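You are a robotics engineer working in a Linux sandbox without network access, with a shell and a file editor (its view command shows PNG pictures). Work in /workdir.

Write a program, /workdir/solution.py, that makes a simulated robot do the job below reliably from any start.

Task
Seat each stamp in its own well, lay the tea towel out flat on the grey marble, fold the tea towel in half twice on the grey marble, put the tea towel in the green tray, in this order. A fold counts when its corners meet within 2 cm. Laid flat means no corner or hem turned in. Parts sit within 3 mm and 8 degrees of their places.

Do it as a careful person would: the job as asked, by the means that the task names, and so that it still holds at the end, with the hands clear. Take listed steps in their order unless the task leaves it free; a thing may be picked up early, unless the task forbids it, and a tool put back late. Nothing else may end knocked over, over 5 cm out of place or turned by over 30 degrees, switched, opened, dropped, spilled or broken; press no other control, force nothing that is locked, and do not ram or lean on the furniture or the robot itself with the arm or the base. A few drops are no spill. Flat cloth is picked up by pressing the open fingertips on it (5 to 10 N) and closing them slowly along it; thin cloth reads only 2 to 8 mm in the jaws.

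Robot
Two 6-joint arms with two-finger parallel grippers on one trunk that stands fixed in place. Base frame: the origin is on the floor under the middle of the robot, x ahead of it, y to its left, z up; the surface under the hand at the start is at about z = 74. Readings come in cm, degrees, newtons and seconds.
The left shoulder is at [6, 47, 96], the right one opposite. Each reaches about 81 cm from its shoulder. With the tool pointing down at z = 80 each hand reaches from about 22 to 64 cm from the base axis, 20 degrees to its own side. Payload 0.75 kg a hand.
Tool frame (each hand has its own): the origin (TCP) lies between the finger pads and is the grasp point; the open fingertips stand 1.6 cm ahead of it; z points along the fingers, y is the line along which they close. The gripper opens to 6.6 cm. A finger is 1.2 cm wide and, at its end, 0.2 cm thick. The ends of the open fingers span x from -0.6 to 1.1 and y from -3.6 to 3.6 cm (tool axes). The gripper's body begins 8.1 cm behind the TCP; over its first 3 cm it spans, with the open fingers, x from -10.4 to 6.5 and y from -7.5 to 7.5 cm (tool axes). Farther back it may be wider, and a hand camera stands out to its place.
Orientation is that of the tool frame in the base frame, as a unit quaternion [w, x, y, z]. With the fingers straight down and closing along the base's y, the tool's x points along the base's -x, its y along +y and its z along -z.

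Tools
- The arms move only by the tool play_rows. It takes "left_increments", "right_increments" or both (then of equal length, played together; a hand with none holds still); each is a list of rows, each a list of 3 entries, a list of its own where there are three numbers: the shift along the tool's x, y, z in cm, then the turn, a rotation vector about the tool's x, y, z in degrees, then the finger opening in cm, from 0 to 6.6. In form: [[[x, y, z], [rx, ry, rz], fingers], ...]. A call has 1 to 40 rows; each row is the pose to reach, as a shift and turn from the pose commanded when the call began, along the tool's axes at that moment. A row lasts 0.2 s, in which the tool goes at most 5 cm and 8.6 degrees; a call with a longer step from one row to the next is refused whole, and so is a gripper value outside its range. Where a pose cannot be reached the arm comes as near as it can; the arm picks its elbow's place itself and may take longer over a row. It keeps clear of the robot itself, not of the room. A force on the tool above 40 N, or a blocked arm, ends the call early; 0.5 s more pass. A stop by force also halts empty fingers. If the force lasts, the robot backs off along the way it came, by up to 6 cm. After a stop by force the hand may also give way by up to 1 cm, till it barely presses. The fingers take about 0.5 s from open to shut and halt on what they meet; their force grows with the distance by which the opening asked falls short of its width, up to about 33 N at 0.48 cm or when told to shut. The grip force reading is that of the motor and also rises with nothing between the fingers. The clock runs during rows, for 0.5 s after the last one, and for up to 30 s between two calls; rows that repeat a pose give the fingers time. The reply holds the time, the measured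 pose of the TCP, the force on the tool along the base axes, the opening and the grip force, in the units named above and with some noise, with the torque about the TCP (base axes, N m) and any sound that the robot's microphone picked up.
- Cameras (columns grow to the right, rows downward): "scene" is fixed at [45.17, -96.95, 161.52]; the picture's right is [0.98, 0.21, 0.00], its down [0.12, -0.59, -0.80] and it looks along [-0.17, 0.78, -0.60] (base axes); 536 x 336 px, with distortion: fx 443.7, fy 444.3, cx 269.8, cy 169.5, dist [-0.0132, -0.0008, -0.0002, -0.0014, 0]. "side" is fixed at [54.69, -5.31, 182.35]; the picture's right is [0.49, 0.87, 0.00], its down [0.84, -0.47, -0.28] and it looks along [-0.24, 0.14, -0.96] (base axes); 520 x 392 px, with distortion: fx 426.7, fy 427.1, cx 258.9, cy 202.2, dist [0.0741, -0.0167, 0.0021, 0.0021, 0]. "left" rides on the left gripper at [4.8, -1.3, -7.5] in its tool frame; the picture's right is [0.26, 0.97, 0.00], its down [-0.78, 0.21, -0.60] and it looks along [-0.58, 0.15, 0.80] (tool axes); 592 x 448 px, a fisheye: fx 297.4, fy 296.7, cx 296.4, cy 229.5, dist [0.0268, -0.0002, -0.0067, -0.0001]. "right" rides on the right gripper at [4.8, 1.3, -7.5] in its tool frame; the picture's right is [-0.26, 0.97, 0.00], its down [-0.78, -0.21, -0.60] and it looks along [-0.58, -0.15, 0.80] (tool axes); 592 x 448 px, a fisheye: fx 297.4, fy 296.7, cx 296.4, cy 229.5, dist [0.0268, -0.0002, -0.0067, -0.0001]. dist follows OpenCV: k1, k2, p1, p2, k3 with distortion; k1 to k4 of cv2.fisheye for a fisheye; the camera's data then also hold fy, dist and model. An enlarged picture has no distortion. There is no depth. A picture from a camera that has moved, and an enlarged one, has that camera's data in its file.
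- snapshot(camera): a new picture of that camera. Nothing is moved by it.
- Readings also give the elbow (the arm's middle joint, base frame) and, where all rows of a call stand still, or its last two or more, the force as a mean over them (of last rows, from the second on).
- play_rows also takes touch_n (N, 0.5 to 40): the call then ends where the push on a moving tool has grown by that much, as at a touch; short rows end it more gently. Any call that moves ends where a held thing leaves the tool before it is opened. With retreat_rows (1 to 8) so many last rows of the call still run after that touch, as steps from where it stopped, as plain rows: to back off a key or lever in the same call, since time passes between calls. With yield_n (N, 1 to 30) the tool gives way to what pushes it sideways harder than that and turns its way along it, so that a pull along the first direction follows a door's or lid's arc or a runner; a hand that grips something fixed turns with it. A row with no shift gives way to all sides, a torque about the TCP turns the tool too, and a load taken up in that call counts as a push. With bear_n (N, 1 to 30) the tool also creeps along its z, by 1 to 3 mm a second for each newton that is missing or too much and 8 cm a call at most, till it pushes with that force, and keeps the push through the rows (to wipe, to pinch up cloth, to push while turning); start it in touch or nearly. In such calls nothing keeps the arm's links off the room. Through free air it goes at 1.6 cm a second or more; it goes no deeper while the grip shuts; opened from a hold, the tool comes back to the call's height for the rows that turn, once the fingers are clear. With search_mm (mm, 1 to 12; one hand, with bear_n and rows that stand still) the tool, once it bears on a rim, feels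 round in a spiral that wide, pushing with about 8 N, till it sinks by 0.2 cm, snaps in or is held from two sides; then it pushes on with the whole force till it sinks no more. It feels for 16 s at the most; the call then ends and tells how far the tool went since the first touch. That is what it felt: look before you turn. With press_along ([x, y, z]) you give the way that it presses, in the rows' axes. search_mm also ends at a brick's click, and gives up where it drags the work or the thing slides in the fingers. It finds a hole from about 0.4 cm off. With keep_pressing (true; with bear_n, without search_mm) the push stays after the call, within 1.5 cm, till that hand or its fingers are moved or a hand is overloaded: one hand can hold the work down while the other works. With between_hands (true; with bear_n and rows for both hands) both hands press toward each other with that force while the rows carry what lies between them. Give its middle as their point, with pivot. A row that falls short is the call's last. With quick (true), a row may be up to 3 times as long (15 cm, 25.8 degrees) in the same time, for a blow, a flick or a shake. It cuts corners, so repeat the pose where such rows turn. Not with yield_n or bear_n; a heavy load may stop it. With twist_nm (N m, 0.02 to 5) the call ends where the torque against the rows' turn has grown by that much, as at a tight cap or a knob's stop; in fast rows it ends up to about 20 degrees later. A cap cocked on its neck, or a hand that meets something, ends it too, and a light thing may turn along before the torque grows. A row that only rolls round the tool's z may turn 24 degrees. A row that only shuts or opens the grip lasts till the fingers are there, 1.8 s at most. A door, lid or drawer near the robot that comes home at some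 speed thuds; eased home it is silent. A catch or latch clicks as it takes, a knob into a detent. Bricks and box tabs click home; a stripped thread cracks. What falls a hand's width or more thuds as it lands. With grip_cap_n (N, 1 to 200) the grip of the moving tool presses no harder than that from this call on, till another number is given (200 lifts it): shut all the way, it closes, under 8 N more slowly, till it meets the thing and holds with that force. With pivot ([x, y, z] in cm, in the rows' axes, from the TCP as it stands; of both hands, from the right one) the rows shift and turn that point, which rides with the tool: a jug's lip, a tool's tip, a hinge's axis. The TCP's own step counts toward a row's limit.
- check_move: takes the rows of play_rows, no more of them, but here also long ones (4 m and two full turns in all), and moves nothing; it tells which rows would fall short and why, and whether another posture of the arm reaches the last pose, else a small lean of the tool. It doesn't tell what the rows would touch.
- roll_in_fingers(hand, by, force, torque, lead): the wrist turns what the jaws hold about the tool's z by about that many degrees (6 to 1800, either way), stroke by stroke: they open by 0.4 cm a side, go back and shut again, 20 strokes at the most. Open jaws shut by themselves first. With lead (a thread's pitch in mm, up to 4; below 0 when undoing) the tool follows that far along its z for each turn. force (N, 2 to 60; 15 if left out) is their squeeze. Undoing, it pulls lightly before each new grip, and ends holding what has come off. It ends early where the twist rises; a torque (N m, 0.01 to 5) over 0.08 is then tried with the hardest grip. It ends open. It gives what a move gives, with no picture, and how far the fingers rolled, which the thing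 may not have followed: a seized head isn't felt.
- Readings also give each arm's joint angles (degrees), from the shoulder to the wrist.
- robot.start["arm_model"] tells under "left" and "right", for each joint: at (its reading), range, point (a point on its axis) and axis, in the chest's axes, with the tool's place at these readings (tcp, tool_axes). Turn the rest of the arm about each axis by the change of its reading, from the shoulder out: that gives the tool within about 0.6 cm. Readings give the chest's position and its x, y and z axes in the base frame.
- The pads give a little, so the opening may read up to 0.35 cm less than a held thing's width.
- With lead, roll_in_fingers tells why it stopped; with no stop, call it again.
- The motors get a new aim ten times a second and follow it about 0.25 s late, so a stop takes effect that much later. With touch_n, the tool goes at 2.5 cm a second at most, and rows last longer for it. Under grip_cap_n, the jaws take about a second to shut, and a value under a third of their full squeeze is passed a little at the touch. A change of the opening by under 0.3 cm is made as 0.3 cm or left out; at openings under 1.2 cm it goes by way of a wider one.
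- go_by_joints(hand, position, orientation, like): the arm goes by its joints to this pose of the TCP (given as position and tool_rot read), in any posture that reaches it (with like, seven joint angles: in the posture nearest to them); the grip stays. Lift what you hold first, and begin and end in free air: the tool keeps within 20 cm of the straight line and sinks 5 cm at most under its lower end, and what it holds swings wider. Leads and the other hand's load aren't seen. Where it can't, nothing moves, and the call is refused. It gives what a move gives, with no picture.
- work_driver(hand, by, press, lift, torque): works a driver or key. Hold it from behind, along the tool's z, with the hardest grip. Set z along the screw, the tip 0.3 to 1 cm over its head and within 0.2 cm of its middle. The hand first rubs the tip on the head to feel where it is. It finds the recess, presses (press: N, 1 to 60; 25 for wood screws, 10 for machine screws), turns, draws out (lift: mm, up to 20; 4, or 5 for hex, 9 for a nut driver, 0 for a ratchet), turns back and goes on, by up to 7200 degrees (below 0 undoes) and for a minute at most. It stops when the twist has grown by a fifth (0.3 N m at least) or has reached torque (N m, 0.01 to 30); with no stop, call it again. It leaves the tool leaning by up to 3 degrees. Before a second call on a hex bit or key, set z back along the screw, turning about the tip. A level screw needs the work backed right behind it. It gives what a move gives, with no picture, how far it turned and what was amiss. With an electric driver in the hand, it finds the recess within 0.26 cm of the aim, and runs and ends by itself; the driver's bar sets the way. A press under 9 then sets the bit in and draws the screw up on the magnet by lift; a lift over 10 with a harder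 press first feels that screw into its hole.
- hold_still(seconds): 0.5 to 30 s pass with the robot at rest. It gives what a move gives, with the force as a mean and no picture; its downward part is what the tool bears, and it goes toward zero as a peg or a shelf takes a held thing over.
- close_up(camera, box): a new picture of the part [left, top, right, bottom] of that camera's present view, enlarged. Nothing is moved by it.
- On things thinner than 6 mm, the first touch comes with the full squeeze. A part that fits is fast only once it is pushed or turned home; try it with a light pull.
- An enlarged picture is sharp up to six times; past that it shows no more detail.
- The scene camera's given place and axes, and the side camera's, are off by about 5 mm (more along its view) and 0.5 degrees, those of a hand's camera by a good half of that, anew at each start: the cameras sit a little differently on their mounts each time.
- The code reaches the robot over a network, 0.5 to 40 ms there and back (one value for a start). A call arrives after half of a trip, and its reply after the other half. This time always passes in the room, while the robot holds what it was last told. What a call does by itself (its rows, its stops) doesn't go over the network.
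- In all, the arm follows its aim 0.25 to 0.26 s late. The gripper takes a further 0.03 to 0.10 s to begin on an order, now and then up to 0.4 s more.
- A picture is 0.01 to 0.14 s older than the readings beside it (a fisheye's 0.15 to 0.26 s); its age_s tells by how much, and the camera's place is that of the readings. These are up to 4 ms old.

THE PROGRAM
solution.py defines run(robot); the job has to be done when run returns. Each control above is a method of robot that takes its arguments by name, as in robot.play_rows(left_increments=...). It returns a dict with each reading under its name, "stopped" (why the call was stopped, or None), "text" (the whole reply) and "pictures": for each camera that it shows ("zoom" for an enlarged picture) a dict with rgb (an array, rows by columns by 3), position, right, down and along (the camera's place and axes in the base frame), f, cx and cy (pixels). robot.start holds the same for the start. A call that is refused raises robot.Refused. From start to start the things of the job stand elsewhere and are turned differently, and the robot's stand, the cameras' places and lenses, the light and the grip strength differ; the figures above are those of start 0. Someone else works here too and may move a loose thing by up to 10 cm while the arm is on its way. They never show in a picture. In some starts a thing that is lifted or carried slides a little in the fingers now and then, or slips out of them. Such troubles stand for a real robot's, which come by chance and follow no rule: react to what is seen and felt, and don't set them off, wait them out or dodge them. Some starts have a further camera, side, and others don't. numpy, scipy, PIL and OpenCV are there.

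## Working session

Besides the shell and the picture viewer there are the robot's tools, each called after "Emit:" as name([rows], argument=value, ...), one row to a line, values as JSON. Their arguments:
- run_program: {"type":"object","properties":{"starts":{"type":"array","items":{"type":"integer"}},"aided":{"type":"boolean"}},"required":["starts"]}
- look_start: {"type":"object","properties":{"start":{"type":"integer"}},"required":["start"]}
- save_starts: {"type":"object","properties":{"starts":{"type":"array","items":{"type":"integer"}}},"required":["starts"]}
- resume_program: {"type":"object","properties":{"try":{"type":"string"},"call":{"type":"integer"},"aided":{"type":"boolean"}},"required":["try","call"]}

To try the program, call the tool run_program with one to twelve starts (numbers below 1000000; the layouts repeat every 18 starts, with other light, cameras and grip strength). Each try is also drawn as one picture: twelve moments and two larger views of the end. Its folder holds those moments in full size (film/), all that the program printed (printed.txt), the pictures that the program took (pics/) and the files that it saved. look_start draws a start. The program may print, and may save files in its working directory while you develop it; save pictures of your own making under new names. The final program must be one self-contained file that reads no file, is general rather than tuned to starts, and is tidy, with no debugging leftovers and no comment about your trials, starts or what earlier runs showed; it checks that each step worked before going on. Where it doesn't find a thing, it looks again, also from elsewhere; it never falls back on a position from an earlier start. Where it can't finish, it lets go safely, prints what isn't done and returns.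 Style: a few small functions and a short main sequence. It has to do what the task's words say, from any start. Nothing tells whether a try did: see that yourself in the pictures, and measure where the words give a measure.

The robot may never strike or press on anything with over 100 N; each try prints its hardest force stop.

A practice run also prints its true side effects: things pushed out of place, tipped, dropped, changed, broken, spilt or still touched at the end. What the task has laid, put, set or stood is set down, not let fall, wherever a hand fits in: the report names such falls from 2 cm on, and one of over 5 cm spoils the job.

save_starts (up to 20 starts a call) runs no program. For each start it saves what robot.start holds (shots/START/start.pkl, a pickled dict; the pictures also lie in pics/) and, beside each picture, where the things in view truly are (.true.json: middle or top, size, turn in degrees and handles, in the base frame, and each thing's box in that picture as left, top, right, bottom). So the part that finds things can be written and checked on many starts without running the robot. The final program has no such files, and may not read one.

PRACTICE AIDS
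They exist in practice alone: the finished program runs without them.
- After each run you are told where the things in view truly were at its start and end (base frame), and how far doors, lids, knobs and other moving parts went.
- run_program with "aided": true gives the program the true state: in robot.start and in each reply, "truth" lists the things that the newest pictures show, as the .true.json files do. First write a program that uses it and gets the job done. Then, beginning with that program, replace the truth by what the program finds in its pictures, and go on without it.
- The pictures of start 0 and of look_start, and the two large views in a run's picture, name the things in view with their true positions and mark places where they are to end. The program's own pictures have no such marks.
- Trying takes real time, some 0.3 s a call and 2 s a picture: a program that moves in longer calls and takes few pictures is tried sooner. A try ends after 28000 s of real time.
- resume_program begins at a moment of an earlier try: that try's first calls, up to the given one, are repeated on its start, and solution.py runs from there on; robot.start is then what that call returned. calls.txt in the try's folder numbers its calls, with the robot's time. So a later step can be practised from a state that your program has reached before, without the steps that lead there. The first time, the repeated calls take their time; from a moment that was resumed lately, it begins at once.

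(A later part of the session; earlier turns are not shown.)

```bash
cd /workdir && cat dev/src/d_clothsee.py dev/src/e_cloth.py
```

```text
# ---------------------------------------------------------------- seeing marble, tray and towel

MARBLE, TRAY, TRAY_RIM, TRAY_FLOOR = vec(38, 50), vec(27, 20.5), TABLE + 2.2, TABLE + 0.4
LENGTH, WIDTH, BLUE_STRIPE, WHITE_STRIPE = 44.0, 30.2, 3.2, 1.2
WORKTOP = vec(12, -40), vec(72, 80)
SCALE = 6

Corner = namedtuple("Corner", "score place along across sense")


def disc(radius):
    return cv2.getStructuringElement(cv2.MORPH_ELLIPSE, (2 * round(radius * SCALE) + 1,) * 2)


def largest(mask):
    parts, count = ndimage.label(mask)
    return parts == 1 + np.argmax(np.bincount(parts.ravel(), minlength=2)[1:])


def rectangle(places):
    """Middle, size and bearing of the long side of the smallest rectangle round some places."""
    middle, size, angle = cv2.minAreaRect(np.float32(places[:, :2]))
    return vec(*middle), vec(max(size), min(size)), wrap(angle + 90 * (size[1] > size[0]), 180)


def see_marble(picture):
    """Middle of the marble, as the oblong with the best border of grey against wood, and that border's contrast."""
    points = grid(*WORKTOP, TABLE, SCALE)
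    rgb = redraw(picture, points)
    warmth = np.where(rgb.max(2) > 40, np.clip(-blueness(rgb), -0.05, 0.45), 0.15)
    rows, columns = np.int32(MARBLE * SCALE)
    border = np.pad(np.pad(np.zeros((rows - 2 * SCALE, columns - 2 * SCALE)), SCALE, constant_values=-1), SCALE, constant_values=1)
    contrast = cv2.filter2D(warmth, -1, border - border.mean() * np.abs(border) / np.abs(border).mean()) / (border > 0).sum()
    return points[np.unravel_index(contrast.argmax(), contrast.shape)][:2], contrast.max()


def see_tray(picture):
    """Middle, size and bearing of the largest green thing; None if there is none."""
    points = grid(*WORKTOP, TRAY_RIM, SCALE)
    red, green, blue = np.moveaxis(np.log(cv2.GaussianBlur(redraw(picture, points), (0, 0), 1) + np.float32(8)), 2, 0)
    mask = ndimage.binary_opening((green - red > 0.17) & (green - blue > 0.12 * (green - red)), disc(0.2))
    mask &= largest(cv2.dilate(np.uint8(mask), disc(1.5)))
    return rectangle(points[mask]) if mask.sum() > 60 * SCALE ** 2 else None


class Towel:
    """The towel on the worktop, between two corners of a box, as pictures of equal bands of that box show it."""

    def __init__(self, pictures, low, high, height=TABLE):
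        self.points = grid(low, high, height + 0.1, SCALE)
        bands = map(redraw, pictures, np.array_split(self.points, len(pictures)))
        self.rgb = cv2.GaussianBlur(np.vstack(list(bands)), (0, 0), 0.7)
        level = np.log(self.rgb + np.float32(8))
        tint = np.minimum(level[..., 2] - level[..., 0], 3 * (level[..., 2] - level[..., 1]))
        grey = (np.abs(tint) < 0.25) & (self.rgb.min(2) > 40)
        cast, light = (np.median(values[grey]) if grey.any() else 0 for values in (tint, self.rgb.max(2)))
        self.hidden = ndimage.binary_opening((self.rgb.max(2) <= 0.45 * light) & (tint < cast + 0.4), disc(0.4))
        blue = ndimage.binary_opening((tint > cast + 0.25) & (level[..., 1] > level[..., 0]) & ~self.hidden, disc(0.3))
        self.shape = ndimage.binary_fill_holes(largest(cv2.morphologyEx(np.uint8(blue), cv2.MORPH_CLOSE, disc(1.2))))
        self.blue = blue & self.shape
        self.places = self.points[self.shape][:, :2]
        if len(self.places) < 5 * SCALE ** 2:
            raise Trouble("the towel is not where it was expected")
        self.edge = max(cv2.findContours(np.uint8(self.shape), cv2.RETR_EXTERNAL, cv2.CHAIN_APPROX_NONE)[0], key=len)[:, 0, ::-1]
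        self.outline = self.points[tuple(self.edge.T)][:, :2]

    def corners(self):
        """What looks most like corners of its blue part, best first, with the ways along the long and the short side."""
        u, v = np.meshgrid(np.arange(-2.9, 7, 0.4), np.arange(-1.9, 4, 0.4), indexing="ij")
        inside = (u > 0) & (v > 0)
        stripe = inside & (u % (BLUE_STRIPE + WHITE_STRIPE) < BLUE_STRIPE)
        near = np.exp(-np.hypot(u, v) / 4)
        weights = sum(share * part * near / near[part].sum() for share, part in ((1, stripe), (-0.3, inside & ~stripe), (-1.5, ~inside)))
        blue = np.pad(np.float32(self.blue), 9 * SCALE)
        covered = np.pad(np.float32(self.shape | self.hidden), 9 * SCALE, constant_values=1)
        turns, scores = list(itertools.product(range(0, 360, 6), (90, -90))), []
        for angle, side in turns:
            offsets = np.int32(np.round(SCALE * (u[..., None] * way(angle) + v[..., None] * way(angle + side) + 9)))
            scores.append(sum(image[tuple(np.moveaxis(self.edge[:, None] + offsets[part], 2, 0))] @ weights[part]
                              for image, part in ((blue, inside), (covered, ~inside))))
        scores, places, found = np.array(scores), self.outline, []
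        while scores.max() > 0.3:
            turn, spot = np.unravel_index(scores.argmax(), scores.shape)
            found.append(Corner(scores.max(), places[spot], way(turns[turn][0]), way(sum(turns[turn])), turns[turn][1] // 90))
            scores[:, norm(places - places[spot]) < 4] = 0
        return found

    def frame(self, facing=90):
        """Middle and size of the rectangle round its blue part, and the ways along the long and the short side."""
        middle, size, angle = rectangle(self.places)
        angle = wrap(angle - facing, 180) + facing
        return middle, size, way(angle), way(angle - 90)

    def quadrilateral(self, facing=90):
        """Where straight lines along its four sides meet, in order round it, a long side first."""
        middle, size, along, across = self.frame(facing)
        lines = []
        for out, (reach, half) in zip((along, across, -along, -across), itertools.cycle((size / 2, size[::-1] / 2))):
            side = way(bearing(out) + 90)
            depth, place = (self.outline - middle) @ out, (self.outline - middle) @ side
            near = (depth > max(reach - 4, 0)) & (np.abs(place) < half - 2)
            slope, offset = np.polyfit(place[near], depth[near], 1) if near.sum() > 10 else (0, reach)
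            lines.append(np.r_[out - slope * side, offset])
        return np.array([middle + np.linalg.solve([a[:2], b[:2]], [a[2], b[2]]) for a, b in zip(lines, np.roll(lines, -1, 0))])

    def misfit(self, length, width):
        """By how many cm, at worst, it differs from a whole rectangle of this size."""
        tips = self.quadrilateral()
        sides = norm(np.roll(tips, -1, 0) - tips) - [length, width, length, width]
        bulges = [cv2.pointPolygonTest(np.float32(tips), place.tolist(), True) for place in self.outline[::3]]
        return max(np.abs(sides).max() / 1.3, np.abs(bulges).max(), max(norm(self.outline - tip).min() for tip in tips))

    def colours(self, places):
        rows, columns = np.moveaxis((places - self.points[0, 0, :2]) * SCALE, -1, 0).astype(np.float32)
        return np.log(cv2.remap(self.rgb, columns, rows, cv2.INTER_LINEAR) + np.float32(8))

    def hem_end(self):
        """1 if, lying flat, it has its white hem at the left end, else -1."""
        a, b, c, d = self.quadrilateral()
        unlike = []
        for ends, out in (((a, d), unit(a - b)), ((b, c), unit(b - a))):
            line = np.linspace(*ends, 60)[3:-3, None]
            beyond, stripe = (self.colours(line + np.outer(start + vec(0.4, 0.6, 0.8), out)) for start in (0, -BLUE_STRIPE - WHITE_STRIPE))
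            unlike.append(np.abs(beyond - stripe).mean())
        return 1 if unlike[0] < unlike[1] else -1

    def white_stripe(self, point, along):
        """The place on the middle line of the white stripe that is nearest to a point."""
        offsets = self.points[self.blue][:, :2] - point
        phases = offsets[norm(offsets) < 6.6] @ along * 2 * np.pi / (BLUE_STRIPE + WHITE_STRIPE)
        taper = np.cos(norm(offsets[norm(offsets) < 6.6]) / 6.6 * np.pi / 2)
        return point + along * np.angle(-taper @ np.exp(1j * phases)) * (BLUE_STRIPE + WHITE_STRIPE) / (2 * np.pi)

    def end_of(self, point, out):
        """Where a line from a point leaves it."""
        band = self.places[np.abs((self.places - point) @ way(bearing(out) + 90)) < 2.2]
        if len(band) < 5 * SCALE ** 2:
            raise Trouble("the towel is no longer where it was")
        return point + out * np.percentile((band - point) @ out, 99)
# ---------------------------------------------------------------- handling cloth

TIPS = vec(0.25, 0, FINGERTIP)
INWARD = {"left": -90, "right": 90}
INSET = 1.2
BLUE_LENGTH = LENGTH - WHITE_STRIPE
SPAN = BLUE_LENGTH - 2 * INSET


def box(middle, half):
    return np.array([at(middle + np.multiply(half, signs), TABLE) for signs in itertools.product((-1, 0, 1), repeat=2)])


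def out_of_view(arms, hand, pose, points):
    """By how many pixels points would lie outside of the picture or behind the fingertips, with the tool at this pose."""
    camera = carried(arms.camera(hand), arms.pose(hand), pose)
    tips = project(camera, pose[0] + pose[1].apply([[1.1, -3.3, FINGERTIP], [1.1, 3.3, FINGERTIP]]))
    spots = project(camera, points)
    return max(0, -3 * spots.min(), (spots[:, 1] - np.polyval(np.polyfit(*tips.T, 1), spots[:, 0])).max())


def overlook(arms, hand, points, yaw=0):
    """A picture of these points, from as low and as nearly overhead as will show them best."""
    centre, yaw, views = points.mean(0)[:2], yaw + 15 * SIGN[hand], []
    for height, back in itertools.product(range(87, 130, 5), range(-2, 24, 3)):
        place = at(centre - back * way(yaw) - max(height - 93, 0) / 2.5 * way(heading(hand, centre)), height)
        turn = upright(hand, place, yaw)
        if room(hand, place, turn) >= 5 and place[0] > 10:
            views.append((out_of_view(arms, hand, (place, turn), points), place, turn))
            if views[-1][0] == 0:
                break
    if not views:
        raise Trouble("there is no place to look from")
    arms.fingers(hand, OPEN)
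    arms.jump(hand, *min(views, key=lambda view: view[0])[1:])
    return arms.look(hand, points)


def find_tray(arms, near):
    for offset in ((0, 0), (0, 0), (0, 14), (0, -16), (0, -32)):
        seen = see_tray(overlook(arms, "left", box(near + offset, TRAY / 2 + 3), -90))
        if seen and np.abs(seen[1] - TRAY).max() < 1.5:
            return seen[0], seen[2]
        near = seen[0] if seen else near
    raise Trouble("the green tray was not found")


class Site:
    """Where the marble and the tray are, and the stretch of marble that the tray leaves free."""

    def __init__(self, arms):
        arms.park("right")
        sightings = []
        for y in (15, 30, 0, -15):
            sightings.append(see_marble(overlook(arms, "left", box(vec(41, y), MARBLE / 2 + 2))))
            self.marble, contrast = max(sightings, key=lambda seen: seen[1])
            if contrast > 0.12:
                break
        self.tray, self.tray_turn = find_tray(arms, self.marble + [0, 32])
        self.edge = self.marble[0] - MARBLE[0] / 2 - 2
        self.low = self.marble[1] - MARBLE[1] / 2
        self.middle = min(self.marble[1], (self.low + placed(box(vec(0, 0), TRAY / 2 - [1, 0]), np.r_[self.tray, 0, self.tray_turn, 0, 0])[:, 1].min()) / 2)

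    def off_tray(self, places):
        """How far outside of the tray's rim places are."""
        return (np.abs((places - self.tray) @ np.transpose([way(self.tray_turn), way(self.tray_turn + 90)])) - TRAY / 2).max(-1)

    def is_open(self, spot):
        """Whether the fingers can come down on the worktop here."""
        return spot[0] > self.edge + 5.6 and spot[1] > self.low + 0.3 and self.off_tray(spot) > 1


def survey(arms, site):
    """The towel as it lies on the marble."""
    if not holds_cloth(arms, "right"):
        arms.park("right")
    pictures = [overlook(arms, "left", box(site.marble + [side * 10.5, 0], (10.5, MARBLE[1] / 2 + 1))) for side in (-1, 1)]
    return Towel(pictures, site.marble - MARBLE / 2 - 6, site.marble + MARBLE / 2 + 6)


def tips_at(hand, point, yaw=None, lean=0):
    """The stop of a path that has the fingertips at a point."""
    turn = upright(hand, point + [0, 0, FINGERTIP], yaw, lean)
    return point - turn.apply(TIPS), turn, None


def tips_of(pose):
    return pose[0] + pose[1].apply(TIPS)


def yaw_of(arms, hand):
    """The yaw that the hand would have if it were set upright."""
    x, y, _, _ = arms.goal(hand)[1].as_quat()
    return wrap(2 * np.degrees(np.arctan2(-x, y)))


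def lean_of(arms, hand):
    return np.degrees(np.arccos(min(-arms.goal(hand)[1].apply([0, 0, 1])[2], 1)))


def carry(arms, paths, step=2.0):
    """Follow paths with cloth in the hands."""
    if not arms.follow(paths, step):
        raise Trouble("the arms were held up")
    if not all(holds_cloth(arms, hand) for hand in paths):
        raise Trouble("the towel slipped out of the fingers")


def holds_cloth(arms, hand):
    return arms.grip[hand] == 0 and arms.gap(hand) > 0.07


def pinch_turn(hand, spot, yaw, towards, least=0, most=34):
    """The most upright turn, leaning toward one of these bearings, with which the fingertips reach a spot."""
    turns = (tool(yaw, lean, toward) for lean in np.arange(least, most + 1, 2) for toward in towards)
    return next((turn for turn in turns if room(hand, at(spot, TABLE) - turn.apply(TIPS), turn) >= 4), None)


def pinch(arms, hand, spot, turn, width, force=6, thickness=0.3):
    """Press the open fingertips on the cloth and close them along it."""
    slant = width / 2 * abs(turn.apply([0, 1, 0])[2])
    point = at(spot, TABLE + 0.5 + thickness + slant) - turn.apply(TIPS)
    here, over = arms.goal(hand)[0], point + [0, 0, 5]
    arms.follow({hand: [(at(over, max(here[2], over[2])), upright(hand, at(over, max(here[2], over[2]))), width), (over, turn, None)]})
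    if not arms.sink(hand, point, 1 + thickness):
        raise Trouble("the fingers met something beside the towel")
    press = dict(bear_n=force, press_along=turn.inv().apply([0, 0, -1]).tolist())
    arms.fingers(hand, *[width] * 5, **press)
    for _ in range(3):
        if arms.fingers(hand, arms.gap(hand) * 2 / 3, arms.gap(hand) / 3, 0, 0, **press):
            break
    arms.grip[hand] = 0


def lift(arms, *hands):
    """Raise the pinched cloth a little. False if a hand comes up empty."""
    arms.follow({hand: [(arms.goal(hand)[0] + [0, 0, 3], None, None)] for hand in hands}, step=1)
    for hand in HANDS:
        arms.recover_aim(hand)
    return all(holds_cloth(arms, hand) for hand in hands)


def let_go(arms, *hands, ahead=(0, 0)):
    """Open the fingers and draw them off the cloth, over the edge that they held."""
    def stop(hand, by, lean):
        return tips_at(hand, tips_of(arms.goal(hand)) + by, yaw_of(arms, hand), lean)[:2]
    arms.follow({hand: [(None, None, 2.0)] * 3 + [(*stop(hand, at(ahead, 1.2), lean_of(arms, hand)), None)] for hand in hands}, step=0.8)
    arms.follow({hand: [(*stop(hand, vec(0, -3 * SIGN[hand], 8), 10), OPEN)] for hand in hands})


def set_down(arms, site):
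    """Lower whatever the hands still hold onto the marble, and open them."""
    holding = [hand for hand in HANDS if holds_cloth(arms, hand)]
    for hand in HANDS:
        if hand not in holding:
            arms.follow({hand: [(None, None, 3.0), (at(arms.goal(hand)[0], max(arms.goal(hand)[0][2], 88)), None, OPEN)]})
            arms.park(hand)
    if holding:
        places = {"left": vec(38, site.middle + 8), "right": vec(34, site.low + 10)}
        arms.follow({hand: [tips_at(hand, at(places[hand], z), INWARD[hand]) for z in (100, TABLE + 5)] for hand in holding})
        let_go(arms, *holding)


# ---------------------------------------------------------------- spreading the towel

def corner_grip(site, hand, corner, width=3.4):
    """Spot and turn for pinching up the long hem by a corner; None if that is out of reach."""
    spot = corner.place + INSET * corner.along + (width / 2 - 0.5) * corner.across
    yaw = bearing(corner.along)
    turn = pinch_turn(hand, spot, yaw, [yaw, yaw + 180], most=38)
    return (spot, turn) if turn is not None and site.is_open(spot) else None


def take_corner(arms, site, hand, near, reach, suits=lambda corner: True):
    """Pick up the best corner that a close look shows within some cm of a place; gives it, or None."""
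    for width in (3.4, 4.2, 5.0):
        for _ in range(3):
            picture = view_from_above(arms, hand, near, 89 + reach / 2, 0, box(near, reach + 6))
            corners = [c for c in Towel([picture], near - reach - 8, near + reach + 8).corners()
                       if c.score > 0.45 and norm(c.place - near) < reach and suits(c) and corner_grip(site, hand, c, width)]
            if not corners:
                return None
            corner, centred = corners[0], norm(corners[0].place - near) < 4
            near, reach = corner.place, 5
            if centred:
                break
        pinch(arms, hand, *corner_grip(site, hand, corner, width), width, force=2 * width)
        if lift(arms, hand):
            return corner
        arms.fingers(hand, OPEN)
    return None


def take_fold(arms, site, towel):
    """Pinch the towel with the left hand as far out from its middle as the fingers have room."""
    inner = towel.points[cv2.erode(np.uint8(towel.shape), disc(2)) > 0][::7, :2]
    for spot in inner[np.argsort(-norm(inner - towel.places.mean(0)))]:
        yaw = heading("left", spot)
        turn = pinch_turn("left", spot, yaw, [yaw])
        if turn is not None and site.is_open(spot) and site.off_tray(spot) > 3:
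            view_from_above(arms, "left", spot, 90)
            pinch(arms, "left", spot, turn, 5.5, force=10, thickness=1.5)
            return lift(arms, "left")
    return False


def raise_towel(arms, site, hand, towel):
    """Lift the towel; where it lies against the tray, it is drawn straight up from there, so that the tray stays."""
    clear = site.off_tray(towel.places)
    spot, top = (towel.places[clear < 0.5].mean(0) + [0, 2], 54) if clear.min() < 0.5 else (arms.goal(hand)[0], 40)
    carry(arms, {hand: [tips_at(hand, at(spot, TABLE + z), yaw_of(arms, hand)) for z in (22, top)]})


def take_trailing_corner(arms, site, hand):
    """The other hand lets the towel hang and draws its lower end up over the worktop's edge; this one takes the corner there."""
    holder, start = OTHER[hand], site.edge - 2.5
    if holder == "right":
        lane, veer, spins = min(site.low + 16, 12), -20, (-70, 20, -155, -70)
    else:
        lane, veer, spins = np.clip(site.low + 3, -8, -2), 28, (135, 45, -60, 135)
    for spin, choosy in zip(spins, (True, True, True, False)):
        yaw = heading(holder, (start, lane)) + spin
        arms.park(hand)
        carry(arms, {holder: [tips_at(holder, vec(start + 10, lane, TABLE + 52), heading(holder, (start, lane))),
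                              tips_at(holder, vec(start, lane, TABLE + 54), yaw)]}, step=3)
        arms.wait(1)
        path = [(start, lane, 45), (start + 12, lane + veer / 5, 42), (50, lane + veer, 31)]
        carry(arms, {holder: [tips_at(holder, vec(x, y, TABLE + z), yaw) for x, y, z in path]})

        def suits(corner):
            toward = unit(tips_of(arms.goal(holder))[:2] - corner.place)
            return not choosy or (corner.sense > 0 and corner.score > 0.6 and 8 < wrap(bearing(toward) - bearing(corner.along)) < 75)
        if take_corner(arms, site, hand, vec(31, lane + veer / 3), 12, suits):
            return
    raise Trouble("no trailing corner of the towel was found")


def take_first_corner(arms, site, towel):
    """Pick the towel up, by a corner if it shows one, and best far from the tray; gives the hand that has it."""
    def suits(corner):
        return corner.score > 0.55 and corner.sense > 0
    places = [towel.outline[site.off_tray(towel.outline).argmax()]] + [corner.place for corner in towel.corners() if suits(corner)]
    for place, hand in itertools.product(places[:3], FIRST):
        arms.park(OTHER[hand])
        if take_corner(arms, site, hand, place, 7, suits):
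            return hand
    arms.park("right")
    if not take_fold(arms, site, towel):
        raise Trouble("the towel could not be picked up")
    return "left"


FIRST = ["right", "left"]


def stretch(arms, right, most):
    """Hang the towel between the hands and part them until it is taut; gives their distance then."""
    def apart(pose):
        return norm(tips_of(pose("left")) - tips_of(pose("right")))
    first = np.clip(apart(arms.pose) - 1, 26, most - 5)
    ends = {"right": right, "left": right + [0, first, 0]}
    halfway = {hand: at((tips_of(arms.goal(hand)) + ends[hand]) / 2, TABLE + 24) for hand in HANDS}
    carry(arms, {hand: [tips_at(hand, halfway[hand], yaw_of(arms, hand)), tips_at(hand, ends[hand], INWARD[hand])] for hand in HANDS})
    lags = []
    for span in np.linspace(first, most, int((most - first) / 1.4) + 2)[1:]:
        carry(arms, {"left": [tips_at("left", right + [0, span, 0], INWARD["left"])], "right": [(None, None, None)]})
        lags.append(span - apart(arms.pose))
        if lags[-1] > min(lags) + 0.8:
            break
    return apart(arms.pose)


def lay(arms, site, right, most, away):
    """Stretch what the hands hold and lay it down, trailing: from over the worktop's edge outward, or from afar inward."""
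    path = AWAY if away else INWARDS
    span = stretch(arms, vec(site.edge + (8 if away else 30), right, TABLE + 33), most) - 0.6
    widths = [span if z > 5 else min(span, SPAN) for _, z in path]
    carry(arms, {hand: [tips_at(hand, vec(site.edge + x, right + (hand == "left") * width, TABLE + z), INWARD[hand])
                        for (x, z), width in zip(path, widths)] for hand in HANDS}, step=2)


AWAY = [(4, 29.5), (-4, 28.5), (-4, 23), (3, 20.5), (23.5, 4.5), (33.5, 1.5)]
INWARDS = [(41, 30), (34, 25), (15, 8), (7.5, 1.5)]


def take_long_edge(arms, site, towel):
    """Lay the heap down double along a diagonal; the right hand keeps its corner, and the left takes the tip of the upper flap."""
    def suits(corner):
        chord = tips_of(arms.goal("right"))[:2] - corner.place
        return corner.sense < 0 and 32 < norm(chord) < LENGTH and corner.along @ unit(chord) > 0.8
    holder = take_first_corner(arms, site, towel)
    raise_towel(arms, site, holder, towel)
    for hand in (OTHER[holder], "left", "left"):
        take_trailing_corner(arms, site, hand)
        lay(arms, site, site.low + 1.5, 48, away=False)
        let_go(arms, "left")
        HOOK[0]("triangle")
        if any(take_corner(arms, site, "left", corner.place, 5, suits) for corner in survey(arms, site).corners() if suits(corner)):
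            return
    raise Trouble("no long edge of the towel lies free")


def long_edge(site, towel):
    """Two corners with a whole long edge between them, if the hands can reach them; a far edge before a near one."""
    corners = [corner for corner in towel.corners() if corner.score > 0.6]
    edges = []
    for left, right in itertools.permutations(corners, 2):
        chord = left.place - right.place
        if (abs(norm(chord) - BLUE_LENGTH) < 2.5 and chord[1] > 20 and min(right.along @ unit(chord), -left.along @ unit(chord)) > 0.9
                and right.sense != left.sense and corner_grip(site, "left", left) and corner_grip(site, "right", right)):
            edges.append({"right": right, "left": left})
    return max(edges, key=lambda edge: min(corner.score for corner in edge.values()), default=None)


def spread(arms, site):
    """Lay the towel out flat; gives how it then lies."""
    for _ in range(ROUNDS[0]):
        towel = survey(arms, site)
        if towel.misfit(BLUE_LENGTH, WIDTH) < 1.0:
            return towel
        try:
            edge = long_edge(site, towel)
            if not edge:
                take_long_edge(arms, site, towel)
            elif not all(take_corner(arms, site, hand, corner.place, 4, lambda seen: seen.sense == corner.sense) for hand, corner in edge.items()):
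                raise Trouble("the corners of the towel were not caught")
            away = not edge or edge["right"].sense > 0
            lay(arms, site, site.middle - SPAN / 2, SPAN + 0.5, away)
            let_go(arms, *HANDS, ahead=(2 if away else -1.5, 0))
        except Trouble as trouble:
            print(f"{trouble}; starting anew")
            set_down(arms, site)
    towel = survey(arms, site)
    if towel.misfit(BLUE_LENGTH, WIDTH) < 1.6:
        return towel
    raise Trouble("the towel could not be laid flat")


ROUNDS = [2]
HOOK = [lambda tag: None]
```

```bash
cd /workdir && cat dev/src/f_fold.py dev/dbg.py; tail -60 solution.py
```

```text
# ---------------------------------------------------------------- folding the towel

def level_turn(hand, spot, yaw, least=0):
    """A turn for pinching a ridge along yaw, with both fingertips on the cloth."""
    turn = pinch_turn(hand, spot, yaw, [yaw], least)
    if turn is None:
        raise Trouble("the towel lies out of reach")
    return turn


def in_right_reach(site, spot, line, most=12):
    return spot[0] > site.edge + 6.5 and pinch_turn("right", spot, line, [line], most=most) is not None


def slide_into_reach(arms, site, near, far):
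    """While the left hand holds the far end of a line, push its near end to where the right hand can pinch it."""
    middle, span = (near + far) / 2, norm(far - near)
    goal = next(spot for spot in np.linspace(near, vec(site.edge + 11, 2), 20) if in_right_reach(site, spot - [0.5, -1.5], bearing(middle - spot)))
    aside = vec(max(site.edge + 6.5 - near[0], 0), min(18 - near[1], 0))
    right = np.linspace(near, goal, 5) + aside
    left = [spot + span * unit(middle - spot) for spot in np.linspace(near, goal, 5)]
    arms.fingers("right", 0)
    arms.jump("right", *tips_at("right", at(right[0], TABLE + 10))[:2])
    arms.follow({"right": [tips_at("right", at(right[0], TABLE + z)) for z in (2, -0.2)]}, step=1.2)
    arms.follow({"right": [tips_at("right", at(spot, TABLE - 0.2)) for spot in right],
                 "left": [tips_at("left", at(spot, TABLE + 1.2), bearing(spot - middle)) for spot in left]}, step=1.2)
    arms.follow({"right": [(arms.goal("right")[0] + [0, 0, 3], None, None), (None, None, OPEN)]})
    return goal, goal + span * unit(middle - goal)


def take_far_end(arms, near, far, width):
    """Pinch the towel with the left hand at the far end of a line."""
    line = bearing(far - near)
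    arms.jump("left", *tips_at("left", at(far, TABLE + 10), line)[:2])
    pinch(arms, "left", far, level_turn("left", far, line), width, 7)
    arms.shift("left", vec(0, 0, 1))
    arms.recover_aim("left")


def take_near_end(arms, near, far, width):
    """Pinch the towel with the right hand at the near end of a line."""
    line = bearing(far - near)
    pinch(arms, "right", near, level_turn("right", near, line, 8), width, 7, 0.6)
    if not lift(arms, "right") or not holds_cloth(arms, "left"):
        raise Trouble("the towel's ends were not both caught")


def lay_fold(arms, site, near, far, path, lean):
    """Raise the line between the hands, turn it to point away from the robot, and lay it down along a path of y and height."""
    middle, line, span, top = (near + far) / 2, bearing(far - near), norm(far - near), path[0][1] + 0.7
    stages = [(vec(site.edge + 7 + span / 2, y), 0, z) for y, z in path]
    stages = [(middle, line, 6), (middle, line, top), ((middle + stages[0][0]) / 2, line / 2, top)] + stages
    carry(arms, {hand: [tips_at(hand, at(middle - SIGN[hand] * span / 2 * way(line), TABLE + z), line, lean) for middle, line, z in stages]
                 for hand in HANDS}, step=1.8)


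def fold_across(arms, site, towel):
    """Bring the short edges of the flat towel together."""
    middle, _, along, across = towel.frame()
    hem = towel.hem_end()

    def on_middle(seen, spot, forward, end):
        side = way(bearing(forward) + 90)
        spot = seen.white_stripe(spot - hem * WHITE_STRIPE / 2 * side, side) + hem * WHITE_STRIPE / 2 * side
        return seen.end_of(spot, end * forward) - end * 2.2 * forward
    near, far = (on_middle(towel, middle + hem * WHITE_STRIPE / 2 * along + end * 12 * across, across, end) for end in (-1, 1))
    take_far_end(arms, near, far, 3.4)
    if not in_right_reach(site, near, bearing(far - near)):
        near, far = slide_into_reach(arms, site, near, far)
    near = on_middle(Towel([view_from_above(arms, "right", near, 88, 0, box(near, 8))], near - 10, near + 10), near, unit(far - near), -1)
    take_near_end(arms, near, far, 3.4)
    end = max(site.low + 2.5, -3)
    start = min(end + 27, 26.5)
    lay_fold(arms, site, near, far, [(start, 22.3), (start - 7.5, 18.3), (end + 4, 5), (end, 1.4)], 0)
    let_go(arms, *HANDS, ahead=(0, -1.5))
    return see_folded(arms, site, vec(site.edge + 20, end + 10), (WIDTH, LENGTH / 2 - WHITE_STRIPE))


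def fold_along(arms, site, half):
    """Fold the doubled towel once more, square to its first fold."""
    a, b, c, d = half.quadrilateral(0)
    near, far = sorted([(a + b) / 2, (c + d) / 2], key=lambda spot: spot[1])
    near, far = near + 1.6 * unit(far - near), far - 1.4 * unit(far - near)
    take_far_end(arms, near, far, 6.4)
    arms.jump("right", *tips_at("right", at(near - 3 * unit(far - near), TABLE + 8), bearing(far - near), 12)[:2])
    take_near_end(arms, near, far, 6.4)
    start = max(site.low + 2, -3)
    lay_fold(arms, site, near, far, [(start, 15.3), (start + 6, 12), (start + 16, 3.5), (start + 19, 1.4)], 14)
    let_go(arms, *HANDS, ahead=(0, 2))
    return see_folded(arms, site, vec(site.edge + 16, start + 13), (LENGTH / 2, WIDTH / 2))


def see_folded(arms, site, near, size):
    arms.park("right")
    picture = overlook(arms, "left", box(near, np.divide(size, 2) + 2))
    return Towel([picture], np.maximum(near - 20, [0, site.low - 1]), near + 20, TABLE + 0.3)


def scoop(arms, crest, line, depth, width=3.6, lean=42):
    """Slide the lower finger of the slanting left hand under a fold that faces along a line, and shut the fingers."""
    turn = tool(line - 90, lean, line + 180)
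    lower = turn.apply(TIPS + [0, width / 2, 0])
    path = [(at(crest + out * way(line), TABLE + z) - lower, turn, width) for out, z in ((2, 8), (2, 1.5), (1.2, 0.2), (-depth, 0.2))]
    arms.jump("left", *path[0][:2])
    arms.follow({"left": path[:2]})
    arms.follow({"left": path[2:]}, step=0.5)
    HOOK[0]("under")
    arms.follow({"left": [(arms.goal("left")[0] + share * 0.6 * turn.apply([0, width / 2, 0]), None, width * (1 - share)) for share in (0.25, 0.5, 0.75, 1, 1, 1)]})
    HOOK[0]("shut")
    return lift(arms, "left")


def put_in_tray(arms, site, packet):
    """Draw the folded towel by the middle of its last fold over the marble and the rim into the tray."""
    site.tray, site.tray_turn = find_tray(arms, site.tray)
    middle, _, along, _ = packet.frame(0)
    line, ahead = bearing(along) + 90, site.tray_turn + 90
    crest = packet.end_of(middle, way(line))
    if not any(scoop(arms, crest, line, depth) for depth in (0.6, 1.5, 2.5)):
        raise Trouble("the folded towel was not caught")
    path = [(crest + 4 * way(line), 3.5, line, 42), (site.tray - 24 * way(ahead), 5, ahead, 42), (site.tray - 10 * way(ahead), 7, ahead, 42),
            (site.tray, 5, ahead, 42), (site.tray + 6.3 * way(ahead), 2.2, ahead, 25)]
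    turns = [tool(toward - 90, lean, toward + 180) for _, _, toward, lean in path]
    carry(arms, {"left": [(at(place, TABLE + z) - turn.apply(TIPS), turn, None) for (place, z, _, _), turn in zip(path, turns)]}, 1.5)
    arms.follow({"left": [(None, None, 1.2)] * 3 + [(arms.goal("left")[0] - turns[-1].apply([0, 0, 6]), None, None)]}, step=1)
    return Towel([overlook(arms, "left", box(site.tray, TRAY / 2 + 1), -90)], site.tray - 18, site.tray + 18, TRAY_FLOOR + 0.3)
"""dev helpers: logging arms, state save/restore for resume"""
import sys,time,pickle,os,glob
sys.path.insert(0,'/workdir/dev')
import main
from main import *
np.set_printoptions(precision=2,suppress=True,linewidth=200)
T0=time.time()
_call=Arms.call
def call(self,control,**k):
    r=_call(self,control,**k)
    extra=[l for l in r['text'].split('\n') if l and not l.startswith(('time','left_','right_','chest','left joints','right joints','stops so'))]
    if extra: print('   note:',r['time'],control,extra)
    return r
Arms.call=call
def show(a,tag,*hs):
    print(f"[{a.read['time']:.1f}s/{time.time()-T0:.0f}s] {tag}",*[f"{h} at {a.pose(h)[0]} off {a.pose(h)[0]-a.goal(h)[0]} F{a.read[h+'_force']} gap {a.gap(h)} q{a.joints(h).round().astype(int)}" for h in hs])
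def thing(src,name):
    for t in (src.read if isinstance(src,Arms) else src).get('truth') or []:
        if t['name']==name: return t
def keep(name,obj): pickle.dump(obj,open(name+'.pkl','wb'))
def load(run,name): return pickle.load(open(glob.glob(f'/workdir/runs/{run}*/{name}.pkl')[0],'rb'))
def quiet():
    sys.stdout=open('log.txt','w',buffering=1)
def draw(pic,solids,pose,spots=None):
    im=np.array(pic['rgb']).copy()
    if spots is not None:
        for u,v in spots.astype(int): im[v,u]=(0,255,255)
    for s in solids:
        c=project(pic,placed(s,pose)); cv2.polylines(im,[np.int32(cv2.convexHull(np.float32(c))*16)],True,(0,0,0),1,cv2.LINE_AA,4)
    return im
NPIC=[0]
def save(tag,im):
    os.makedirs('dbg',exist_ok=True); NPIC[0]+=1; cv2.imwrite(f'dbg/{NPIC[0]:03d}_{tag}.jpg',np.ascontiguousarray(im[...,::-1])); return NPIC[0]
def short(v):
    if isinstance(v,np.ndarray): return str(v) if v.size<25 else f'array{v.shape}'
    if isinstance(v,(tuple,list)): return '('+', '.join(short(x) for x in v[:8])+')'
    if isinstance(v,Rot): return 'R'
    if isinstance(v,dict): return 'pic' if 'rgb' in v else '{'+', '.join(f'{k}:{short(x)}' for k,x in v.items())+'}'
    if isinstance(v,Arms): return ''
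    if isinstance(v,float): return f'{v:.2f}'
    return str(v)
ARMS=[None]
def trace(*names):
    for n in names:
        def wrapf(f,n):
            def g(*a,**k):
                if a and isinstance(a[0],Arms): ARMS[0]=a[0]
                try: r=f(*a,**k)
                except Trouble as e:
                    print(f'[{ARMS[0].read["time"]:.0f}s] {n} raised',e); raise
                A=ARMS[0]
                print(f'[{A.read["time"] if A else 0:.0f}s/{time.time()-T0:.0f}] {n}{short([x for x in a if isinstance(x,str)])} ->',short(r)); return r
            return g
        setattr(main,n,wrapf(getattr(main,n),n))
def watch_fits():
    _fo=main.fit_outline
    def fo(picture,solids,spots,g,f):
        r=_fo(picture,solids,spots,g,f); n=save('fit',draw(picture,solids,r[0],spots)); keep(f'dbg/{n:03d}',(picture,g,f)); print('     fit',n,r[0],round(r[1],2),'moved',r[0]-g[0]); return r
    main.fit_outline=fo

def watch_moves():
    _lo=Arms.lower_onto
    def lo(s,h,p,R,**k):
        r=_lo(s,h,p,R,**k); print('     lower_onto miss',s.pose(h)[0]-p,s.gap(h)); return r
    Arms.lower_onto=lo
    _ph=main.press_home
    def ph(a,seat,turn):
        r=_ph(a,seat,turn); print('     press_home',r,a.pose('right')[0]-seat,a.read['right_force']); return r
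    main.press_home=ph

# ---- checkpoints for resume_program
def ncalls():
    return NC[0]
NC=[0]
class Counting:
    def __init__(s,robot): s._r=robot; s.start=robot.start; s.Refused=robot.Refused
    def __getattr__(s,n):
        f=getattr(s._r,n)
        def g(**k):
            NC[0]+=1; r=f(**k); LAST[0]=r; return r
        return g
LAST=[None]
def checkpoint(a,tag,**extra):
    a.wait(); st={k:v for k,v in a.__dict__.items() if k!='robot'}
    keep('cp_'+tag,dict(state=st,start=a.robot.start,n=NC[0],extra=extra)); print('CHECKPOINT',tag,'call',NC[0],'time',a.read['time'])
def begin(robot):
    """Arms, and the extras of the checkpoint if this is a resumed run"""
    quiet(); r=Counting(robot)
    if robot.start['time']<0.01: a=Arms(r); ARMS[0]=a; return a,None
    for f in sorted(glob.glob('/workdir/runs/*/cp_*.pkl')):
        c=pickle.load(open(f,'rb')); rd=c['state']['read']
        if abs(rd['time']-robot.start['time'])<0.3 and norm(vec(*rd['left_position'])-robot.start['left_position'])<0.3 and norm(vec(*rd['right_position'])-robot.start['right_position'])<0.3:
            r.start=c['start']; a=Arms(r); a.__dict__.update(c['state']); a.read.update(robot.start); NC[0]=c['n']; ARMS[0]=a; print('resumed',f); return a,dict(c['extra'],tag=f.split('cp_')[1][:-4])
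    raise SystemExit('no checkpoint')
def corners(a):
    t=thing(a,'tea towel'); return None if t is None else np.array(t['own_corners'])
def towel(a,tag=''):
    t=thing(a,'tea towel'); print('   towel',tag,*((t['own_corners'],t['lies_open'],'top',t['top_z']) if t else ['unseen']))
def shot(a,tag,pic):
    n=save(tag,pic['rgb']); keep(f'dbg/{n:03d}_{tag}',dict(pic=pic,towel=thing(a,'tea towel'),truth=a.read.get('truth')))
_look=Arms.look
def look(s,*x,**k):
    p=_look(s,*x,**k)
    if LAST[0] and LAST[0].get('truth'): s.read['truth']=LAST[0]['truth']
    return p
Arms.look=look
def draw_towel(T,C=None,true=None):
    im=T.rgb.copy(); px=lambda p:tuple(np.int32((np.asarray(p)[:2]-T.points[0,0,:2])[::-1]*SCALE).tolist())
    cv2.drawContours(im,cv2.findContours(np.uint8(T.shape),cv2.RETR_EXTERNAL,cv2.CHAIN_APPROX_NONE)[0],-1,(255,255,0),1)
    for s,c,l,w,_ in C or []:
        if s<0.45: continue
        cv2.line(im,px(c),px(c+5*l),(255,0,0),2); cv2.line(im,px(c),px(c+2.5*w),(0,255,0),2); cv2.putText(im,'%d'%(100*s),px(c-2*l-2*w),0,0.45,(0,0,0),1,cv2.LINE_AA)
    for i,c in enumerate([] if true is None else true): cv2.circle(im,px(c),3,(255,0,255),-1)
    return im
def tray(a,tag=''):
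    t=thing(a,'green tray'); print('   tray',tag,t and {k:v for k,v in t.items() if k not in('name','box','size')})
def variant(name):
    os.makedirs('/workdir/locks',exist_ok=True)
    for i in range(99):
        try: os.mkdir(f'/workdir/locks/{name}_{i}'); print('VARIANT',i,time.strftime('%H:%M:%S')); return i
        except FileExistsError: pass
def survey_dbg(a,yc,tag):
    a.follow({h:[(None,None,OPEN)] for h in HANDS}); a.park('right')
    area=np.array([[x,yc+y,74] for x in (21,61) for y in (-26,0,26)],float)
    pic=overlook(a,area); shot(a,tag,pic); towel(a); return pic
def P(h,p,yaw=None,g=None): return (p,upright(h,p,yaw),g)
def meet(a):
    c=corners(a); print('   meet 03/12',norm(c[0]-c[3]).round(1),norm(c[1]-c[2]).round(1),'01/23',norm(c[0]-c[1]).round(1),norm(c[2]-c[3]).round(1),'02/13',norm(c[0]-c[2]).round(1),norm(c[1]-c[3]).round(1))
def pinch2(a,h,spot,turn,width,force=6):
    point = at(spot, TABLE + 0.8) - turn.apply(TIPS)
    a.follow({h: [(point + [0, 0, 4], turn, width), (point, None, None)]}, step=1.5)
    down = turn.inv().apply([0, 0, -1]).tolist()
    a.fingers(h, *[width] * 5, bear_n=force, press_along=down)
    for _ in range(3):
        g=a.gap(h); ok=a.fingers(h, g/2, 0, 0, bear_n=force, press_along=down)
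        if ok: break
def TP(h,p,yaw=None,g=None):
    """pose that puts the fingertips at p"""
    R=upright(h,p+[0,0,1.65],yaw); return (p-R.apply(TIPS),R,g)

def watch_cloth():
    """log the towel steps with the truth"""
    def after(name,f):
        g0=getattr(main,name)
        def g(*a,**k):
            A=a[0]
            try: r=g0(*a,**k)
            except Trouble as e: print(f'[{A.read["time"]:.0f}s] {name} raised',e); raise
            print(f'[{A.read["time"]:.0f}s/{time.time()-T0:.0f}] {name}',*[x for x in a if isinstance(x,str)],end=' '); f(A,a,r); return r
        setattr(main,name,g)
    def tw(A):
        t=thing(A,'tea towel'); return 'unseen' if t is None else f"{t['own_corners']} {t['lies_open']} top {t['top_z']}".replace(', ',',')
    def pin(A,a,r):
        h=a[1]; p,R=A.pose(h); tip=p+R.apply(TIPS); c=corners(A)
        print('spot',a[2].round(1),'miss',(tip-at(a[2],74)).round(1),'lean',round(np.degrees(np.arccos(-R.apply([0,0,1])[2]))),'w',a[4],'gap',A.gap(h),'' if c is None else f'nearest c{norm(c-tip).argmin()} {norm(c-tip).min():.1f}')
    after('pinch',pin)
    after('lift',lambda A,a,r:print(r,[A.gap(h) for h in a[1:]],tw(A)))
    after('stretch',lambda A,a,r:print(round(r,1),[A.gap(h) for h in HANDS],tw(A)))
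    after('raise_towel',lambda A,a,r:print(tw(A)))
    after('lay',lambda A,a,r:print(tw(A)))
    after('let_go',lambda A,a,r:print(tw(A)))
    after('take_corner',lambda A,a,r:print(r and (round(r.score,2),r.sense,round(bearing(r.along)))))
    after('find_tray',lambda A,a,r:print(r,(thing(A,'green tray') or {}).get('centre'),(thing(A,'green tray') or {}).get('yaw')))
    def sv(A,a,r):
        print('sides',norm(np.roll(r.quadrilateral(),-1,0)-r.quadrilateral()),'misfit',round(r.misfit(42.8,30.2),2),round(r.misfit(42.8,15.1),2),'hem',r.hem_end(),tw(A))
    after('survey',sv)
    after('see_folded',lambda A,a,r:print('sides',norm(np.roll(r.quadrilateral(),-1,0)-r.quadrilateral()),'misfit',round(r.misfit(max(a[3]),min(a[3])),2),tw(A),corner_gap(A)))
    after('slide_into_reach',lambda A,a,r:print(r,tw(A)))
    _i=Towel.__init__
    def init(s,pic,low,high,height=TABLE):
        A=ARMS[0]; n=NPIC[0]+1; os.makedirs('dbg',exist_ok=True); keep(f'dbg/{n:03d}',dict(pic=pic,low=low,high=high,height=height,towel=thing(A,'tea towel')))
        try: _i(s,pic,low,high,height)
        except Trouble: save('none',pic[0]['rgb']); raise
        caller=sys._getframe(1).f_code.co_name
        save(caller,draw_towel(s,s.corners() if caller in('survey','take_corner') else None,corners(A)))
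    Towel.__init__=init
def corner_gap(a):
    c=corners(a); return None if c is None else f'MAX {norm(c[:,None]-c).max():.1f} 01/23 {norm(c[0]-c[1]):.1f} {norm(c[2]-c[3]):.1f} 03/12 {norm(c[0]-c[3]):.1f} {norm(c[1]-c[2]):.1f}'

def watch_carry():
    g0=main.carry
    def g(a,paths,*x,**k):
        g0(a,paths,*x,**k); t=thing(a,'tea towel'); print('     carried',[(a.pose(h)[0].round(1).tolist(),a.gap(h)) for h in paths],t and str(t['own_corners']).replace(', ',','))
    main.carry=g
def flat_state(a,site,run,n):
    d=pickle.load(open(f'/workdir/runs/{run}/dbg/{n:03d}.pkl','rb')); return Towel(d['pic'],d['low'],d['high'],d['height'])

def st(a,tag): t=thing(a,'tea towel'); print('   ',tag,t and str(t['own_corners']).replace(', ',','),t and t['top_z'],corner_gap(a))
def leaned(p,yaw,lean,toward): R=tool(yaw,lean,toward); return (p-R.apply(TIPS),R,None)
def tips(a,h): p,R=a.goal(h); return p+R.apply(TIPS)
def watch_sink():
    _s=Arms.sink
    def s(a,h,*x,**k):
        r=_s(a,h,*x,**k); print('     sink miss',(a.pose(h)[0]-a.goal(h)[0]).round(2)); return r
    Arms.sink=s
import sys; sys.path.insert(0,'/workdir/dev')
from dbg import *
def run(robot):
    a,cp=begin(robot); watch_cloth(); v=variant('r070')
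    def hook(tag):
        if tag=='triangle': return
        show(a,tag,'left'); st(a,tag)
    main.HOOK[0]=hook
    try:
        main.calibrate(a); site=main.Site(a); print('site',site.marble,site.tray)
        T=survey(a,site); tip=T.outline[:,1].min()
        main.FIRST[:]=['right','left'] if (tip<3 and site.low<-5 and v%2==0) else ['left','right']; print('FIRST',main.FIRST)
        towel=main.spread(a,site); checkpoint(a,'flat',site=site,seen=towel)
        half=main.fold_across(a,site,towel); checkpoint(a,'half',site=site,seen=half)
        packet=main.fold_along(a,site,half); checkpoint(a,'packet',site=site,seen=packet)
        main.put_in_tray(a,site,packet); st(a,'end'); tray(a)
    except (Trouble,robot.Refused) as e:
        print('FAILED',repr(e))
    except Exception:
        import traceback; print(traceback.format_exc())
```

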